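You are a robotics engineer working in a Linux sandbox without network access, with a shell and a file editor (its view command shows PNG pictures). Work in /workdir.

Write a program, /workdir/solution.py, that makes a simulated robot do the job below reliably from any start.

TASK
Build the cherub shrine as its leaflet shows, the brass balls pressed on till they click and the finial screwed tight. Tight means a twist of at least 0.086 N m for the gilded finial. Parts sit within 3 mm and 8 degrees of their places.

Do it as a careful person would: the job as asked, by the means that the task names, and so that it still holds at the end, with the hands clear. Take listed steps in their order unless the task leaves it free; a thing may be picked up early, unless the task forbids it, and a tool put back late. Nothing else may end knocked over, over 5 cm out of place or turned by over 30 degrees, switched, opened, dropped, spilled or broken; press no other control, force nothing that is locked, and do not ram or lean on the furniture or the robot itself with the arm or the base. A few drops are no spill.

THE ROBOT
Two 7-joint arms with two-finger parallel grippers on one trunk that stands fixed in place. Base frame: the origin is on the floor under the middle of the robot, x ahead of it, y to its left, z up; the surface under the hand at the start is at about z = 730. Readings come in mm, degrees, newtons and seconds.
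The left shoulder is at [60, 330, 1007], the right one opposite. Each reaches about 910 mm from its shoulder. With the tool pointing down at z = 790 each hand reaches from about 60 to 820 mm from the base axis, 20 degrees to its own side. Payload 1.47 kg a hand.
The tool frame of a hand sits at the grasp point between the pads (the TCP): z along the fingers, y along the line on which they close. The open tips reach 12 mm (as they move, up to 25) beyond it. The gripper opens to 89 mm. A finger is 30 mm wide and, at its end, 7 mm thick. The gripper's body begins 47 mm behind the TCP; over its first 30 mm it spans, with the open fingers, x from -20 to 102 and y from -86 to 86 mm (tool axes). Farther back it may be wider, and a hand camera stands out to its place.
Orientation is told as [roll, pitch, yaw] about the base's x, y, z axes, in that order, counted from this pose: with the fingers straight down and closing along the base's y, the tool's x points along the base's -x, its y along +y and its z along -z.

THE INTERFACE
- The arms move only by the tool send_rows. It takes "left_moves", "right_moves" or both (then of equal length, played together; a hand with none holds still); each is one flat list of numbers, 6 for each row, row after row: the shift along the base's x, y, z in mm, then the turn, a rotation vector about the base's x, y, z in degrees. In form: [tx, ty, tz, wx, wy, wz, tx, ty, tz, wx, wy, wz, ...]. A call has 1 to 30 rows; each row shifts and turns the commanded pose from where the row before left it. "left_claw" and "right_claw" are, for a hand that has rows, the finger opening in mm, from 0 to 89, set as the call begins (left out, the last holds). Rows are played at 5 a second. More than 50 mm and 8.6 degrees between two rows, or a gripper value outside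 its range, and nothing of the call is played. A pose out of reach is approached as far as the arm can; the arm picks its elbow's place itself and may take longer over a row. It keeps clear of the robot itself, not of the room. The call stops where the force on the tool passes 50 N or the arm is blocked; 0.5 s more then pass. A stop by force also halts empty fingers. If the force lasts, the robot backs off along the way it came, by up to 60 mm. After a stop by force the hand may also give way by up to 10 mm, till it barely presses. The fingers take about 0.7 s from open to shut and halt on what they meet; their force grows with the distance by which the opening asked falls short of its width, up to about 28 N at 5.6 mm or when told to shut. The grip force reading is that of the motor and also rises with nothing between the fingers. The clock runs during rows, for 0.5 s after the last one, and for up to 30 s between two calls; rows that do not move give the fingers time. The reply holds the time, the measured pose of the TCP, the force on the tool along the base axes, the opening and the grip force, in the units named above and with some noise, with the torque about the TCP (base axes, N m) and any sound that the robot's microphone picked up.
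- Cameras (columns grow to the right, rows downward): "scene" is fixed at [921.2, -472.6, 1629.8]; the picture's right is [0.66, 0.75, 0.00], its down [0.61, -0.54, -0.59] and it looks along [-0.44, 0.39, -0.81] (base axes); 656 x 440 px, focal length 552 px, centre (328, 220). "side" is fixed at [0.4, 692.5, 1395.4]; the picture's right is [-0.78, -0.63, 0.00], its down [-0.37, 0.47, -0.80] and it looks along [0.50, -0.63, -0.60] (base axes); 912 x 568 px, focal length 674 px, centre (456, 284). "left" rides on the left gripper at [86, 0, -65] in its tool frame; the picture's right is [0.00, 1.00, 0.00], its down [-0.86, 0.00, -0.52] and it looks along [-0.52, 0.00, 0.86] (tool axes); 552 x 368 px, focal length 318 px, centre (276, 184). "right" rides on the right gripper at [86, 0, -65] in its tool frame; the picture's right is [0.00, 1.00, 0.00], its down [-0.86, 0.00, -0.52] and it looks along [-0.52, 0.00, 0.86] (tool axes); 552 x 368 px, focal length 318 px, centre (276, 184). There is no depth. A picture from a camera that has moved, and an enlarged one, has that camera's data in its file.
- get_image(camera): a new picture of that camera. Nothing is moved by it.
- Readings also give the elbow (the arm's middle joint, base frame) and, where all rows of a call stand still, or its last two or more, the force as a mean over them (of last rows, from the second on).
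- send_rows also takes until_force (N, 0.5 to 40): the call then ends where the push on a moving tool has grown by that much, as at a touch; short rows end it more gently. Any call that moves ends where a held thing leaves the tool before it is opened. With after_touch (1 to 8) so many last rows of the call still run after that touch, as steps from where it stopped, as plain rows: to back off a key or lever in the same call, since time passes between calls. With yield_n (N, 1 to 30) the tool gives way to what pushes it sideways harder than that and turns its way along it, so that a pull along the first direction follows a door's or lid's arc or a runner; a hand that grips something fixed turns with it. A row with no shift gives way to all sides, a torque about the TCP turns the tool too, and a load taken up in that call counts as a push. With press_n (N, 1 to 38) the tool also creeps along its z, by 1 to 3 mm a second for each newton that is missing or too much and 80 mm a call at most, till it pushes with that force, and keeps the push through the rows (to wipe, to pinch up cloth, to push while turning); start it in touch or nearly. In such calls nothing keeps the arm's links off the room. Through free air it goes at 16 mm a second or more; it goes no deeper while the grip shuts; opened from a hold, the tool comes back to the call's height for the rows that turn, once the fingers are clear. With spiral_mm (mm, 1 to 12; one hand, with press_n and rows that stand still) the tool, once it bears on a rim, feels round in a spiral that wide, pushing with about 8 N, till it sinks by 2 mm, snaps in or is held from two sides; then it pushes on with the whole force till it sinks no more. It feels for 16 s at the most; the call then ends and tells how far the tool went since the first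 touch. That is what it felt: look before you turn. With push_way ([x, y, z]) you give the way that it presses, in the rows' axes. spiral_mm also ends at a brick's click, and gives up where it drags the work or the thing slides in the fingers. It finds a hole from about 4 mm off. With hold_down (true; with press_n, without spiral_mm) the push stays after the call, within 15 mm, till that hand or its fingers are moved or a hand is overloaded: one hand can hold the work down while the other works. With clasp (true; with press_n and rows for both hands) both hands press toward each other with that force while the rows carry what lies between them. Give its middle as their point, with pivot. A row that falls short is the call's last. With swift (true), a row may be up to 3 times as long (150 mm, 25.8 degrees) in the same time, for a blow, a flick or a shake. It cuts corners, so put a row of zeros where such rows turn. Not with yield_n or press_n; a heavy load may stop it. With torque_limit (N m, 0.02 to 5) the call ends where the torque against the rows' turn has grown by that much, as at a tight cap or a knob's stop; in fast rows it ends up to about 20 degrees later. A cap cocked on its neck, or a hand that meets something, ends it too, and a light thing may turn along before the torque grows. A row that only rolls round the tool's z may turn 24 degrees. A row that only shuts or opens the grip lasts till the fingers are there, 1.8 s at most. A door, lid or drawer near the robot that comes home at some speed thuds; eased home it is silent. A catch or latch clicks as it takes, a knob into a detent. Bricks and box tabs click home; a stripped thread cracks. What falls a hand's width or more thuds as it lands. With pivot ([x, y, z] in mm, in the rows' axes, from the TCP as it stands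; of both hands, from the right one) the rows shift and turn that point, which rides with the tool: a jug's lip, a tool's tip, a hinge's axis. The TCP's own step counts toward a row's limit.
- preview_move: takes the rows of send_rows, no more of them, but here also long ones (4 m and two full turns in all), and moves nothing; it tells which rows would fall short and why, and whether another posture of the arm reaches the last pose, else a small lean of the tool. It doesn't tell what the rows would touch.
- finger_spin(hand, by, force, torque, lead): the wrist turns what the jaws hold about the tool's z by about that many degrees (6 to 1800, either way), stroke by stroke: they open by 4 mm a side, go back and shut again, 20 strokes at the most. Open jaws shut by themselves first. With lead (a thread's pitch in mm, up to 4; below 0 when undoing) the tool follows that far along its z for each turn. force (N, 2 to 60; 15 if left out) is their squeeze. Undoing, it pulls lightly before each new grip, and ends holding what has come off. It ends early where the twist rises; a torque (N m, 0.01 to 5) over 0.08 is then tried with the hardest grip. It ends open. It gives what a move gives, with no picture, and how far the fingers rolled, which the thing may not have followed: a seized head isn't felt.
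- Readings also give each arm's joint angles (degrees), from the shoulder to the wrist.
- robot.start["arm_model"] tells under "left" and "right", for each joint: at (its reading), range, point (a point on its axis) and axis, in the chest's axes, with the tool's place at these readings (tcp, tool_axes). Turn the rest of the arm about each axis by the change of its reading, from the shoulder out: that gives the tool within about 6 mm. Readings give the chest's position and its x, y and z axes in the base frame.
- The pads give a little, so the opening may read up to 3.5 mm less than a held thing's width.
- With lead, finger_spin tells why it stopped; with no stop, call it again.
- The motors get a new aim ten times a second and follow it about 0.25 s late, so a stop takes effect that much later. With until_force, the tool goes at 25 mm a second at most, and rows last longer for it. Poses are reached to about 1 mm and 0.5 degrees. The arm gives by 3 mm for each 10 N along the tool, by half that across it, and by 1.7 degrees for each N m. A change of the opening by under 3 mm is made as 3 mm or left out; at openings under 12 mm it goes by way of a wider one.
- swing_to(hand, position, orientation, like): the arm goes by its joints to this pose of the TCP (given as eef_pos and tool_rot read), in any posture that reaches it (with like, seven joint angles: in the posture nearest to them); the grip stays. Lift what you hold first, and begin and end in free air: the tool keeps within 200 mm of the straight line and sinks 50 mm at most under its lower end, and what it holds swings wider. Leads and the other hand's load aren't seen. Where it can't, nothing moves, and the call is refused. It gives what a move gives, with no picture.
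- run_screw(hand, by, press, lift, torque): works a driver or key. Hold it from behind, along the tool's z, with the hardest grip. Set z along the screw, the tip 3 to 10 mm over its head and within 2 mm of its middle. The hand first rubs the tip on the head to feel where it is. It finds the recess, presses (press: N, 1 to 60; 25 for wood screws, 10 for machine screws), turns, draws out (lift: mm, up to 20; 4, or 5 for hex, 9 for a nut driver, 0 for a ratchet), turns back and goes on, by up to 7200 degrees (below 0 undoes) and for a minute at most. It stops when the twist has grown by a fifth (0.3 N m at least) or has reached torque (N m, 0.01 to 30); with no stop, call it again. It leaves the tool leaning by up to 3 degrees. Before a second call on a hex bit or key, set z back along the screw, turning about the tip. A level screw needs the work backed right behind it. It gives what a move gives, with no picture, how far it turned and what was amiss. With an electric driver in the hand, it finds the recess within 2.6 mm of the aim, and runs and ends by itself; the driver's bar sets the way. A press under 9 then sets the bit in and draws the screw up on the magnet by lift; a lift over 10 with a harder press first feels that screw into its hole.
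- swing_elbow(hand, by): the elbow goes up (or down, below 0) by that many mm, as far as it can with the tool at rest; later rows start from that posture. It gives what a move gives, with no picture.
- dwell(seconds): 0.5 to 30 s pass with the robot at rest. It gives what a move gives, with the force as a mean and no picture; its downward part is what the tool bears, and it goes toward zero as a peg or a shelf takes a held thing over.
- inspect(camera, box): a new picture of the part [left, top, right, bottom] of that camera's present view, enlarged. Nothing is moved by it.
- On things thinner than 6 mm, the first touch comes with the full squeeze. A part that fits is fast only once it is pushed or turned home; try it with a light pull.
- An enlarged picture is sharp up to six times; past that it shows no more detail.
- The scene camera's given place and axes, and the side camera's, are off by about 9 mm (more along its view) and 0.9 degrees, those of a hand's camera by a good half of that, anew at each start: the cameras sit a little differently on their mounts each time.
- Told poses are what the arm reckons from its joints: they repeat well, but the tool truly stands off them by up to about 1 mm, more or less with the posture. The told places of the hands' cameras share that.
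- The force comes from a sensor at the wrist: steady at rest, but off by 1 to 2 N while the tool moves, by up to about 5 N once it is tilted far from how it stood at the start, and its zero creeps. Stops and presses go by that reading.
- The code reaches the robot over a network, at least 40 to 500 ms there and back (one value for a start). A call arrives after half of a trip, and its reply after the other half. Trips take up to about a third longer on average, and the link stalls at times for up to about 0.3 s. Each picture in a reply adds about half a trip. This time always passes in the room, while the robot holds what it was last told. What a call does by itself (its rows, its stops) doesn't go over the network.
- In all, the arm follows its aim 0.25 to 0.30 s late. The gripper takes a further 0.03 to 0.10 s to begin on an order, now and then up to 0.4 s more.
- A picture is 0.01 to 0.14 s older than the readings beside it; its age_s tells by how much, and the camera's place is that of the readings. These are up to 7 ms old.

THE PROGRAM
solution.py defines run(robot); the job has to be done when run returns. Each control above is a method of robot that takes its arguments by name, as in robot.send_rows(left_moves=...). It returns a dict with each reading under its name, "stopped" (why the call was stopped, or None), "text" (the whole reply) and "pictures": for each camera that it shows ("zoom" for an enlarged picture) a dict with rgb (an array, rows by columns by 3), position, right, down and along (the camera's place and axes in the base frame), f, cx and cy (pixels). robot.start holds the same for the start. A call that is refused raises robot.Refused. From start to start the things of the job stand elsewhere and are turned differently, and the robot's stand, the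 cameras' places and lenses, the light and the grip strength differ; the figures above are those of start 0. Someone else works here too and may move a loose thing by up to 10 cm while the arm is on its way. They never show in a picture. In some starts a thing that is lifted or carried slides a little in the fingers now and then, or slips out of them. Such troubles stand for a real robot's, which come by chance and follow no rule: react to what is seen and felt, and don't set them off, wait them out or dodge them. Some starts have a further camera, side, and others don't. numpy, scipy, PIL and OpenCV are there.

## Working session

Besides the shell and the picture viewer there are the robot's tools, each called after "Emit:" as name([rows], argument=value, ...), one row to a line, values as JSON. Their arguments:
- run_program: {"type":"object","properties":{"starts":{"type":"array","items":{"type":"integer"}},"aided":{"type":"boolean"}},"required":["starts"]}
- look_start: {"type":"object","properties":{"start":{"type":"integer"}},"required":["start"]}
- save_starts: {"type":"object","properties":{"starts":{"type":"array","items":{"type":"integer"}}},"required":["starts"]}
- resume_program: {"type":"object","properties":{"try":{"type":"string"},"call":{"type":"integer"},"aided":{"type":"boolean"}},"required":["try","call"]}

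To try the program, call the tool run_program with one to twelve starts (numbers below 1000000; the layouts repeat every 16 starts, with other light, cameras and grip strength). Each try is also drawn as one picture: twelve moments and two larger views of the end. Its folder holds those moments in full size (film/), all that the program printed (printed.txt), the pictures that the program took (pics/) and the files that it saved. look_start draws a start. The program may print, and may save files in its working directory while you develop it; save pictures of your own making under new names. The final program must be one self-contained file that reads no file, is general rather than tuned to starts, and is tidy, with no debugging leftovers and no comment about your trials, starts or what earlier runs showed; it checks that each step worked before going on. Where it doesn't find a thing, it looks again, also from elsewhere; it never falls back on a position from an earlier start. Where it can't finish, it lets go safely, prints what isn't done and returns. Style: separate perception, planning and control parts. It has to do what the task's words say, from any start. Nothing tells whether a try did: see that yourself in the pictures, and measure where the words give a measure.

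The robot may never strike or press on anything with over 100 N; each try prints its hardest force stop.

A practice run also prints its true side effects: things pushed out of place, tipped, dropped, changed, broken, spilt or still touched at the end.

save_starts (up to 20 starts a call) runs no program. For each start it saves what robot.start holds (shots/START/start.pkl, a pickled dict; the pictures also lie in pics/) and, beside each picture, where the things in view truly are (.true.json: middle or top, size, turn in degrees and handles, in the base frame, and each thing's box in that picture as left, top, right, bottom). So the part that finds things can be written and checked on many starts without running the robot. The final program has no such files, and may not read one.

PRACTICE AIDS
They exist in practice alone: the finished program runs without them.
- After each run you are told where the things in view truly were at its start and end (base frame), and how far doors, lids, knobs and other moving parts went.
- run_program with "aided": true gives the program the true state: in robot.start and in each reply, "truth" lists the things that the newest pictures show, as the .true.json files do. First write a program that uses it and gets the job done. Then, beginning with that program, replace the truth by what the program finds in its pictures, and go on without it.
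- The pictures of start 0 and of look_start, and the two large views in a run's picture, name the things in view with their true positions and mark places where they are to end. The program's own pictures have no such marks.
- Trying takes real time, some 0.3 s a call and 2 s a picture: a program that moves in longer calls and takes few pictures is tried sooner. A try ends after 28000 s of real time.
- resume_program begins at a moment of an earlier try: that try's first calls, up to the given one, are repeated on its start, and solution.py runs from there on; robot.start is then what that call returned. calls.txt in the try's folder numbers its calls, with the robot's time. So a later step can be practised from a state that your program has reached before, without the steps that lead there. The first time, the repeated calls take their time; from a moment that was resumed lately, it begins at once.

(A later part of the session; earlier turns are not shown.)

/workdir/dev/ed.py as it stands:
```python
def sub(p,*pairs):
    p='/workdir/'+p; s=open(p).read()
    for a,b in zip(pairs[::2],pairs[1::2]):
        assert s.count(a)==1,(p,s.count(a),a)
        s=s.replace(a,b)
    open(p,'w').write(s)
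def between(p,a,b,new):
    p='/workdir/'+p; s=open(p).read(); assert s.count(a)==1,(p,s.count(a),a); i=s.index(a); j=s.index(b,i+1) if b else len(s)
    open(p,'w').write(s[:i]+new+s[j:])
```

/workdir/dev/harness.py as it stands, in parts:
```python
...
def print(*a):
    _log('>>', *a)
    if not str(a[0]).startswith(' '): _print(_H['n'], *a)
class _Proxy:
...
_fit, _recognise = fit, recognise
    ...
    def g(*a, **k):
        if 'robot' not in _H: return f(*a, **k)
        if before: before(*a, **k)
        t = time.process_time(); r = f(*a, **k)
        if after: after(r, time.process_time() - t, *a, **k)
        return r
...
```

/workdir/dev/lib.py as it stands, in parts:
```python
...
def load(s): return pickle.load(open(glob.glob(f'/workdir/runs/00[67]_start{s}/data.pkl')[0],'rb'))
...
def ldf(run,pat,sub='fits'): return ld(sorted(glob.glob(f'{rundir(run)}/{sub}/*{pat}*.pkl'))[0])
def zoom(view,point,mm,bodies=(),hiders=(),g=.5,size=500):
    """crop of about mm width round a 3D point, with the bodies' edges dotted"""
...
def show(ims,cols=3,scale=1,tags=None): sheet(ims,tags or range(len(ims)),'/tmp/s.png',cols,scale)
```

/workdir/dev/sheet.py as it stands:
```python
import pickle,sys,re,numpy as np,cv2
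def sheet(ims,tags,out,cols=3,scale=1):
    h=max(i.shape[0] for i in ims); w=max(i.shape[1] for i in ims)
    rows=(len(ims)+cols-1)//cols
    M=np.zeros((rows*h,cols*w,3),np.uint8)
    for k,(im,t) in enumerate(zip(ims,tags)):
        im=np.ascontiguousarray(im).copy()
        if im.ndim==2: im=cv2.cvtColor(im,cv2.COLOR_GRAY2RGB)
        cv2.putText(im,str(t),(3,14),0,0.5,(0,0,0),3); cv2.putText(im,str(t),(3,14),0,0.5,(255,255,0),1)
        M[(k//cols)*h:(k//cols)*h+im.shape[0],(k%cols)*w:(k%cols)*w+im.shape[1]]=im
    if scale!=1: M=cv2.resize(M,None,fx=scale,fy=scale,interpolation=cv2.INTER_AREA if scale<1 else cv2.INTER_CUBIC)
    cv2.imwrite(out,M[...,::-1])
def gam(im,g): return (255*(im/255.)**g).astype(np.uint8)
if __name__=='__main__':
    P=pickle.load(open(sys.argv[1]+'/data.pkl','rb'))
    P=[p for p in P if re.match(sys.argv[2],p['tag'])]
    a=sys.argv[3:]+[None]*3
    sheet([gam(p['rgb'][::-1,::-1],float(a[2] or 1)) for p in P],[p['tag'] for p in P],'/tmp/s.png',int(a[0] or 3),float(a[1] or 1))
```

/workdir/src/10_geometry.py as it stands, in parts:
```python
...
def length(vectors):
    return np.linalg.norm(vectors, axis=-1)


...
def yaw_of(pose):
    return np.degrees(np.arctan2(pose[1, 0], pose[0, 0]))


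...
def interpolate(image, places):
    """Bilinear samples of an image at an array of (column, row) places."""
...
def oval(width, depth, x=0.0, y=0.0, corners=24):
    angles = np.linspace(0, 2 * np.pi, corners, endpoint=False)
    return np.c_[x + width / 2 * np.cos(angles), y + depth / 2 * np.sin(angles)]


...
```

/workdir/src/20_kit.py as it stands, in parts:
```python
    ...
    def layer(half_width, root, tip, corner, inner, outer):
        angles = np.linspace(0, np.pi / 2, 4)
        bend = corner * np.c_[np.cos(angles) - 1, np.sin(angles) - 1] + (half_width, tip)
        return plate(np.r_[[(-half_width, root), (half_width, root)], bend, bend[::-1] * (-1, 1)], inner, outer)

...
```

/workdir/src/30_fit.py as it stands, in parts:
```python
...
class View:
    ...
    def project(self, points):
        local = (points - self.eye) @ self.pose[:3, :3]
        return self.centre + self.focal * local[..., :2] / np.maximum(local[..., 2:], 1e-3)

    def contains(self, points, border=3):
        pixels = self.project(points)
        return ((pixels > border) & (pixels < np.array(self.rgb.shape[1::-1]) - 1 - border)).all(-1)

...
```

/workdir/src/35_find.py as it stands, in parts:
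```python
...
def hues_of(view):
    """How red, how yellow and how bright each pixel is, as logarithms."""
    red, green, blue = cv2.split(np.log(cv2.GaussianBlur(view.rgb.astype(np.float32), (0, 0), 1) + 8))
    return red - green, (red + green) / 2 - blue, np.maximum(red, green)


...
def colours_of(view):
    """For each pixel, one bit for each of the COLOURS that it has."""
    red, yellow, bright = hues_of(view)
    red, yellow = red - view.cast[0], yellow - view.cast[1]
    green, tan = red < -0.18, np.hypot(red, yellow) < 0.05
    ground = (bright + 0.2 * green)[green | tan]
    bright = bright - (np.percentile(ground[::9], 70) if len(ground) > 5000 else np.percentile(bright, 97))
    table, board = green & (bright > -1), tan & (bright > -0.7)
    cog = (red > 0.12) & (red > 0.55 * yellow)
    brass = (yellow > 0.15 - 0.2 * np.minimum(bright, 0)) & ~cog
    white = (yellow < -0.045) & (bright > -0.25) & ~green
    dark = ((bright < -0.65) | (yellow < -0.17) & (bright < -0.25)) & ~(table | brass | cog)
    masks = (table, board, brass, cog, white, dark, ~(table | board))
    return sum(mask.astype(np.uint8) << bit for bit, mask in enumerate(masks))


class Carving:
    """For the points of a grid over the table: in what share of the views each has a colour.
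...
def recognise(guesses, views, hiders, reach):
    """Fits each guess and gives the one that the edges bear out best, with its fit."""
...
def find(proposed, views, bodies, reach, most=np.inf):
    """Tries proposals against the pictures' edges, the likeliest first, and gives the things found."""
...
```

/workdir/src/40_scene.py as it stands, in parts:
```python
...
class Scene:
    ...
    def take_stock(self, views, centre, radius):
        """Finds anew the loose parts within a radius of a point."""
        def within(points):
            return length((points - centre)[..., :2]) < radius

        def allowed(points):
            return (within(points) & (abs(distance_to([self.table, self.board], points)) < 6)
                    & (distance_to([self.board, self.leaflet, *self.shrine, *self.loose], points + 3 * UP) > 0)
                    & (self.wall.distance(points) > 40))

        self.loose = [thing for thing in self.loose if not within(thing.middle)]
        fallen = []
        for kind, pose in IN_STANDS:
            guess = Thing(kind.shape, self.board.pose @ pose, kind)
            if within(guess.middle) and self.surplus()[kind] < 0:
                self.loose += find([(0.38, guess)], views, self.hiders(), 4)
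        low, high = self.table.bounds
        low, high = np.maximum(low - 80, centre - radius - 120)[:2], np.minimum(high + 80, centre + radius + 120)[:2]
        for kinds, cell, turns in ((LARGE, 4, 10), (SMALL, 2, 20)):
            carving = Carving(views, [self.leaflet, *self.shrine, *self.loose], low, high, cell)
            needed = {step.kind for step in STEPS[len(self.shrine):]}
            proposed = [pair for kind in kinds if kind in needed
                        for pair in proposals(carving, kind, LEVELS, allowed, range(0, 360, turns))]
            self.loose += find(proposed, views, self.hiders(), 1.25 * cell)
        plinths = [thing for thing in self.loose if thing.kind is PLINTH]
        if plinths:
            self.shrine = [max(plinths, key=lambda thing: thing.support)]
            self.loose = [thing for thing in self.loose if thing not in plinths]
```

Emit:
resume_program(try="008_start1", call=177, aided=true)

```text
start 1: the program ran to its end; ended at 426 s after 119 calls; force stops 0; side effects: none; picture: runs/009_start1/film.png
truly, at the start (base frame, mm): black plinth middle [525.0, 50.0, 777.0], turned -90.0 degrees; turned leg middle [539.0, 387.0, 757.0], turned -4.0 degrees; turned leg middle [440.0, 404.0, 757.0], turned -154.0 degrees; turned leg middle [372.0, 104.0, 757.0], turned -66.0 degrees; turned leg middle [573.0, 212.0, 757.0], turned -30.0 degrees; black deck middle [446.0, 289.0, 757.0], turned 10.0 degrees; gilded timer case middle [634.0, 394.0, 816.0], turned 62.0 degrees; cherub panel middle [617.0, -250.0, 807.0], turned -90.0 degrees; resin wing middle [610.0, -122.0, 775.0], turned -90.0 degrees; candle cup middle [611.0, -346.0, 742.0], turned 98.0 degrees; little candle middle [346.0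, -170.0, 766.0], turned -177.0 degrees; resin wing middle [540.0, -122.0, 775.0], turned -90.0 degrees; candle cup middle [391.0, -1.0, 753.0], turned 172.0 degrees; little candle middle [466.0, -137.0, 766.0], turned 149.0 degrees; halo cog middle [632.0, 161.0, 748.0], turned 159.0 degrees; oval medallion middle [540.0, -240.0, 764.0], turned -90.0 degrees
truly, at the end (base frame, mm): black plinth middle [526.0, 50.0, 777.0], turned -90.0 degrees; turned leg middle [515.0, -20.0, 777.0], turned -124.0 degrees; turned leg middle [576.0, 120.0, 777.0], turned 41.0 degrees; turned leg middle [575.0, -20.0, 777.0], turned -111.0 degrees; turned leg middle [516.0, 120.0, 777.0], turned -120.0 degrees; black deck middle [546.0, 50.0, 807.0], turned -90.0 degrees; gilded timer case middle [634.0, 394.0, 816.0], turned 62.0 degrees; cherub panel middle [617.0, -250.0, 807.0], turned -90.0 degrees; resin wing middle [610.0, -122.0, 775.0], turned -90.0 degrees; candle cup middle [611.0, -346.0, 742.0], turned 98.0 degrees; little candle middle [346.0, -170.0, 766.0], turned -177.0 degrees; resin wing middle [540.0, -122.0, 775.0], turned -90.0 degrees; candle cup middle [391.0, -1.0, 753.0], turned 172.0 degrees; little candle middle [466.0, -137.0, 766.0], turned 149.0 degrees; halo cog middle [632.0, 161.0, 748.0], turned 159.0 degrees; oval medallion middle [540.0, -240.0, 764.0], turned -90.0 degrees
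7 g1 0.3,0.1/0.1 -0.7,-0.6/0.0 0.2,0.1/0.1 0.0,0.0/0.1 0.0,0.0/0.1 0.1,0.0/0.1 0.0,0.0/0.1
14 g1 -0.1,-0.6/0.1 0.6,1.1/0.5 0.0,-0.4/0.1 0.0,-0.3/0.1 -0.5,0.8/0.1 0.1,-0.6/0.0 0.2,-0.4/0.1
21 g1 -0.1,-0.3/0.0 -0.0,-0.2/0.0 -0.5,0.7/0.1 0.1,-0.3/0.5 1.0,0.2/0.0 0.1,-0.4/0.0 0.2,-0.3/0.0
28 g5 -0.6,-0.0/0.1 -0.6,-0.1/0.0 -0.6,-0.1/0.0 0.5,0.5/0.1 0.6,0.3/0.1 -0.7,-0.3/0.0 -0.6,-0.2/0.0
35 g5 0.1,0.6/0.0 0.2,0.6/0.0 -0.2,-0.7/0.0 0.4,0.7/0.1 0.4,0.2/0.0 -0.8,-0.2/0.0 -0.7,-0.1/0.0
42 g5 0.9,0.2/0.1 -0.3,-0.4/0.1 0.4,-0.1/0.1 0.3,-0.2/0.0 0.3,-0.2/0.1 0.3,-0.2/0.0 0.3,-0.2/0.0
49 pos -1.0,0.3/0.0 0.9,-0.3/0.0 -0.5,-0.5/0.0 0.2,1.0/0.1 -0.5,-0.5/0.0 -0.2,-0.3/0.0 -0.2,-0.3/0.0
56 pos 0.3,-0.1/0.0 0.3,0.2/0.0 0.3,0.2/0.0 0.2,0.3/0.0 -0.8,-0.2/0.0 0.2,0.3/0.1 0.2,0.2/0.0
63 pos 0.5,-0.6/0.1 0.2,-0.5/0.0 -0.2,0.8/0.1 0.3,-0.2/0.0 0.2,-0.1/0.0 0.2,-0.1/0.0 0.2,-0.1/0.0
70 bob -0.2,0.1/0.1 -0.4,0.1/0.1 -0.0,0.0/0.5 -0.0,0.4/0.1 -0.1,0.4/0.1 -0.0,-0.6/0.1 -0.0,-0.6/0.1
77 bob -0.5,0.4/0.1 -0.2,-0.9/0.4 -0.0,0.5/0.4 0.5,-0.4/0.2 0.1,-0.3/0.2 -0.4,0.7/0.5 -0.3,0.5/0.5
84 bob 0.2,0.2/0.2 0.0,-0.4/0.2 0.2,-0.4/0.2 -0.2,0.3/0.5 -0.6,-0.5/0.3 0.4,0.4/0.3 0.3,0.3/0.3
91 dith -0.5,-0.2/0.5 0.6,0.5/0.3 -0.3,-0.2/0.3 -0.1,-0.1/0.4 0.1,-0.1/0.3 -0.0,-0.4/0.4 -0.0,-0.5/0.3
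98 dith -0.1,-0.1/0.4 0.1,0.3/0.3 0.2,-0.2/0.3 -0.0,-0.1/0.4 -0.3,0.6/0.3 0.1,-0.1/0.4 0.1,0.1/0.4
105 dith 0.2,0.2/0.3 0.4,-0.4/0.3 -0.8,0.1/0.3 -0.3,-0.3/0.4 0.4,0.5/0.3 -0.4,-0.6/0.3 -0.3,-0.6/0.3
108 touch [-0.82  1.27 -6.71 -0.33  0.22 -0.09]
109 press [-0.72  0.87 -6.51] [0.5 1.6 3.7] []
110 press [-0.42  0.97 -3.11] [1.2 1.  1.3] []
111 press [-0.72  0.77 -2.61] [-1.   1.1  4.8] []
112 press [-0.82  0.77 -2.51] [-3.   2.2  8.3] []
113 press [-1.12  0.77 -2.41] [-4.2  2.8 11.4] []
114 press [-1.22  0.87 -2.31] [-4.6  3.7 14.1] []
115 press [-1.32  0.97 -1.81] [-4.8  3.9 15.2] []
116 press [-1.72  1.07  0.09] [-5.7  3.7 16.1] ['heard: snap']
116 ['stopped', 'text', 'time_s', 'left_eef_pos', 'left_tool_rot', 'left_force', 'left_wrist_torque', 'left_finger_gap', 'left_grip_force', 'left_joint angles', 'left_elbow', 'right_eef_pos', 'right_tool_rot', 'right_force', 'right_wrist_torque', 'right_finger_gap', 'right_grip_force', 'right_joint angles', 'right_elbow', "left joints allow a turn about the tool's z of", 'chest position', 'chest axes', 'heard', 'truth', 'pictures']
calls 119 robot s 425.8 real 239 cpu 1
```

```bash
cd /workdir/dev; cat > /tmp/x.py <<'E'
from lib import *
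ims=[]
for R,pts in (('008_start1',[(632,161,745)]),('008_start14',[(603,395,800),None])):
    sc,V,c,r=ldf(R,'stock','ck')
    for p in pts:
        if p is None:
            car=Carving(V,[],(300,-400),(800,500),2); L=cv2.blur(car.layer('red',745)+car.layer('brass',745),(15,15)); L[car.grid[...,0]<590]=0; L[car.grid[...,1]<100]=0;L[car.grid[...,1]>300]=0; p=(*car.grid[np.unravel_index(L.argmax(),L.shape)],745); print(p)
        p=np.array(p,float)
        for v in [v for v in V if v.contains(p,-30)][:3]:
            mm=260 if p[2]>760 else 90
            ims.append(zoom(v,p,mm,g=.8,size=200)); w=copy.copy(v); C=colours_of(v); w.rgb=np.zeros_like(v.rgb)
            for b,col in enumerate([(0,150,0),(150,130,90),(255,255,0),(255,0,0),(255,255,255),(0,0,200)]): w.rgb[(C>>b)&1>0]=col
            ims.append(zoom(w,p,mm,g=1,size=200))
            if mm<100 and v.contains(p,20):
                uv=v.project(p+np.c_[oval(27,27),np.zeros(24)]); print(R,v.cast,[np.percentile(interpolate(h,uv),[10,50,90]).round(2)-k for h,k in zip(hues_of(v)[:2],v.cast)])
show(ims,6)
E
python3 - < /tmp/x.py
```

```text
008_start1 [0.05 0.19] [array([-0.1 , -0.07,  0.45]), array([-0.22, -0.2 ,  0.52])]
008_start1 [0.05 0.19] [array([0.06, 0.13, 0.21]), array([0.1 , 0.16, 0.25])]
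(np.float64(612.0), np.float64(144.0), 745)
008_start14 [0.1  0.24] [array([0.43, 0.44, 0.45]), array([0.47, 0.51, 0.52])]
008_start14 [0.1  0.24] [array([-0.04, -0.01,  0.04]), array([-0.02,  0.02,  0.08])]
```

View /tmp/s.png

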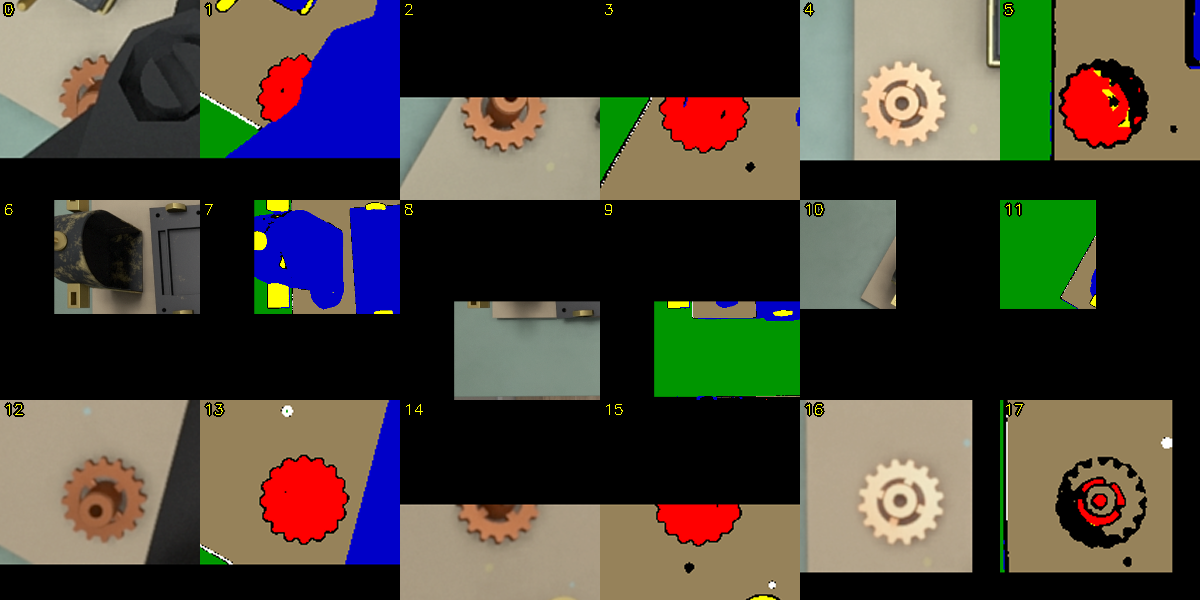

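```bash
cd /workdir/dev; python3 - <<'E'
from ed import *
sub('src/35_find.py',"    masks = (table, board, brass, cog, white, dark, ~(table | board))","    glare = (bright > 0.15) & ~(white | green)\n    masks = (table, board, brass, cog | glare & ~brass, white, dark, ~(table | board))")
sub('src/40_scene.py',"        fallen = []\n","")
E
cat t_stock.py; cat >> lib.py <<'E'
def trace_find():
    """print every recognise() made by find()"""
    def rec(g,v,h,r):
        t,res=_recognise(g,v,h,r); top=_sys._getframe(1).f_locals.get('top',0)
        print('   try top %.2f'%top,desc(g[0]),len(g),'views',len(v),'->',desc(t),'ext %.0f'%res.extent); return t,res
    globals()['recognise']=rec
E
cat > /tmp/x.py <<'E'
from lib import *
trace_find()
sc,V,c,r=ldf('008_start14','stock','ck'); sc.take_stock(V,c,r)
E
python3 - < /tmp/x.py | grep -v 's0.[6-9]. ext'
```

```text
from lib import *
SS=[int(a) for a in sys.argv[1:]] or range(16,32)
for s in SS:
    D,V=survey_data(s); t0=time.time()
    sc=find_bench([v for v in V if v.tag=='over'],[v for v in V if v.tag=='fing60'])
    sc.take_stock([v for v in V if v.tag[:2]=='sv'],sc.board.middle,800)
    print(s,'%.0f'%(time.time()-t0),(inverse(sc.board.pose)@sc.leaflet.pose)[:3,3],'%.1f'%yaw_of(sc.leaflet.pose),{k.name:n for k,n in sc.surplus().items() if n})
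    dump(sc,f'/workdir/dev/sc{s}.pkl')
   try top 0.42 timer case [603, 339, 816] up1.0 s1.00 24 views 4 -> timer case [605, 335, 817] up1.0 s0.23 ext 2048
   try top 0.41 timer case [275, 143, 804] up1.0 s1.00 19 views 2 -> timer case [279, 144, 804] up1.0 s0.14 ext 1065
   try top 0.35 timer case [279, -185, 804] up1.0 s1.00 24 views 3 -> timer case [285, -158, 755] up-0.0 s0.21 ext 1923
   try top 0.33 plinth [271, -17, 765] up1.0 s1.00 5 views 4 -> timer case [281, -31, 804] up1.0 s0.11 ext 2156
   try top 0.28 timer case [275, 79, 804] up1.0 s1.00 1 views 4 -> timer case [272, 83, 804] up1.0 s0.05 ext 1506
   try top 0.79 candle [531, -179, 769] up1.0 s1.00 1 views 3 -> candle [532, -179, 768] up1.0 s0.41 ext 187
   try top 0.64 finial [327, -161, 755] up0.0 s1.00 20 views 3 -> finial [327, -161, 755] up-0.0 s0.48 ext 536
   try top 0.55 cog [609, 145, 748] up1.0 s1.00 1 views 3 -> cog [612, 145, 748] up1.0 s0.38 ext 1245
   try top 0.39 ball [603, 397, 752] up0.0 s1.00 28 views 3 -> ball [603, 395, 752] up0.0 s0.45 ext 251
   try top 0.33 cup [659, 393, 753] up0.0 s1.00 19 views 3 -> finial [666, 388, 755] up0.0 s0.39 ext 400
   try top 0.32 cup [599, 309, 754] up1.0 s1.00 4 views 3 -> ball [600, 306, 752] up-0.0 s0.19 ext 234
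   try top 0.31 cup [675, 397, 742] up1.0 s1.00 10 views 3 -> ball [683, 395, 740] up-0.0 s0.26 ext 214
```

```bash
cd /workdir/dev; ls ../shots | tr '\n' ' '; ls ../shots/14/pics; cat >> lib.py <<'E'
def truth(s):
    import json
    out={}
    for f in glob.glob(f'/workdir/shots/{s%16}/pics/*.true.json'):
        d=json.load(open(f))
        for t in (d if isinstance(d,list) else d['things']): out[str(t.get('middle'))]=t
    return list(out.values())
E
cat > /tmp/x.py <<'E'
from lib import *
print([t for t in truth(14) if 'case' in str(t)])
sc,V,c,r=ldf('008_start14','stock','ck')
def rec(g,v,h,r):
    t,res=_r(g,v,h,r)
    if length(g[0].middle-(603,339,816))<10:
        for x in g: print(desc(x),round(yaw_of(x.pose)),end='; ')
        show([ovl(w,t,h) for w in v],4)
    return t,res
import lib; _r=lib._recognise; lib.recognise=rec
sc.take_stock(V,np.array([600,340,742.]),200)
E
python3 - < /tmp/x.py
```

```text
0 1 10 11 12 13 14 15 2 3 4 5 6 7 8 9 000_left.json
000_left.png
000_left.true.json
000_right.json
000_right.png
000_right.true.json
000_scene.json
000_scene.png
000_scene.true.json
000_side.json
000_side.png
000_side.true.json
[]
timer case [600, 340, 816] up1.0 s1.00 90; timer case [600, 332, 816] up1.0 s1.00 -70; timer case [596, 336, 816] up1.0 s1.00 40; timer case [600, 336, 816] up1.0 s1.00 50; timer case [600, 332, 816] up1.0 s1.00 60; timer case [600, 336, 816] up1.0 s1.00 -110; timer case [600, 332, 816] up1.0 s1.00 80; timer case [584, 324, 816] up1.0 s1.00 10; timer case [588, 336, 816] up1.0 s1.00 30; timer case [592, 328, 816] up1.0 s1.00 0; timer case [608, 340, 816] up1.0 s1.00 70; timer case [588, 332, 816] up1.0 s1.00 -140; timer case [588, 356, 816] up1.0 s1.00 -10; timer case [592, 328, 767] up0.0 s1.00 80; timer case [596, 332, 816] up1.0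 s1.00 -120; timer case [588, 328, 816] up1.0 s1.00 20; timer case [588, 336, 767] up0.0 s1.00 -120; timer case [584, 336, 767] up0.0 s1.00 -50; timer case [592, 336, 767] up0.0 s1.00 -70; 
```

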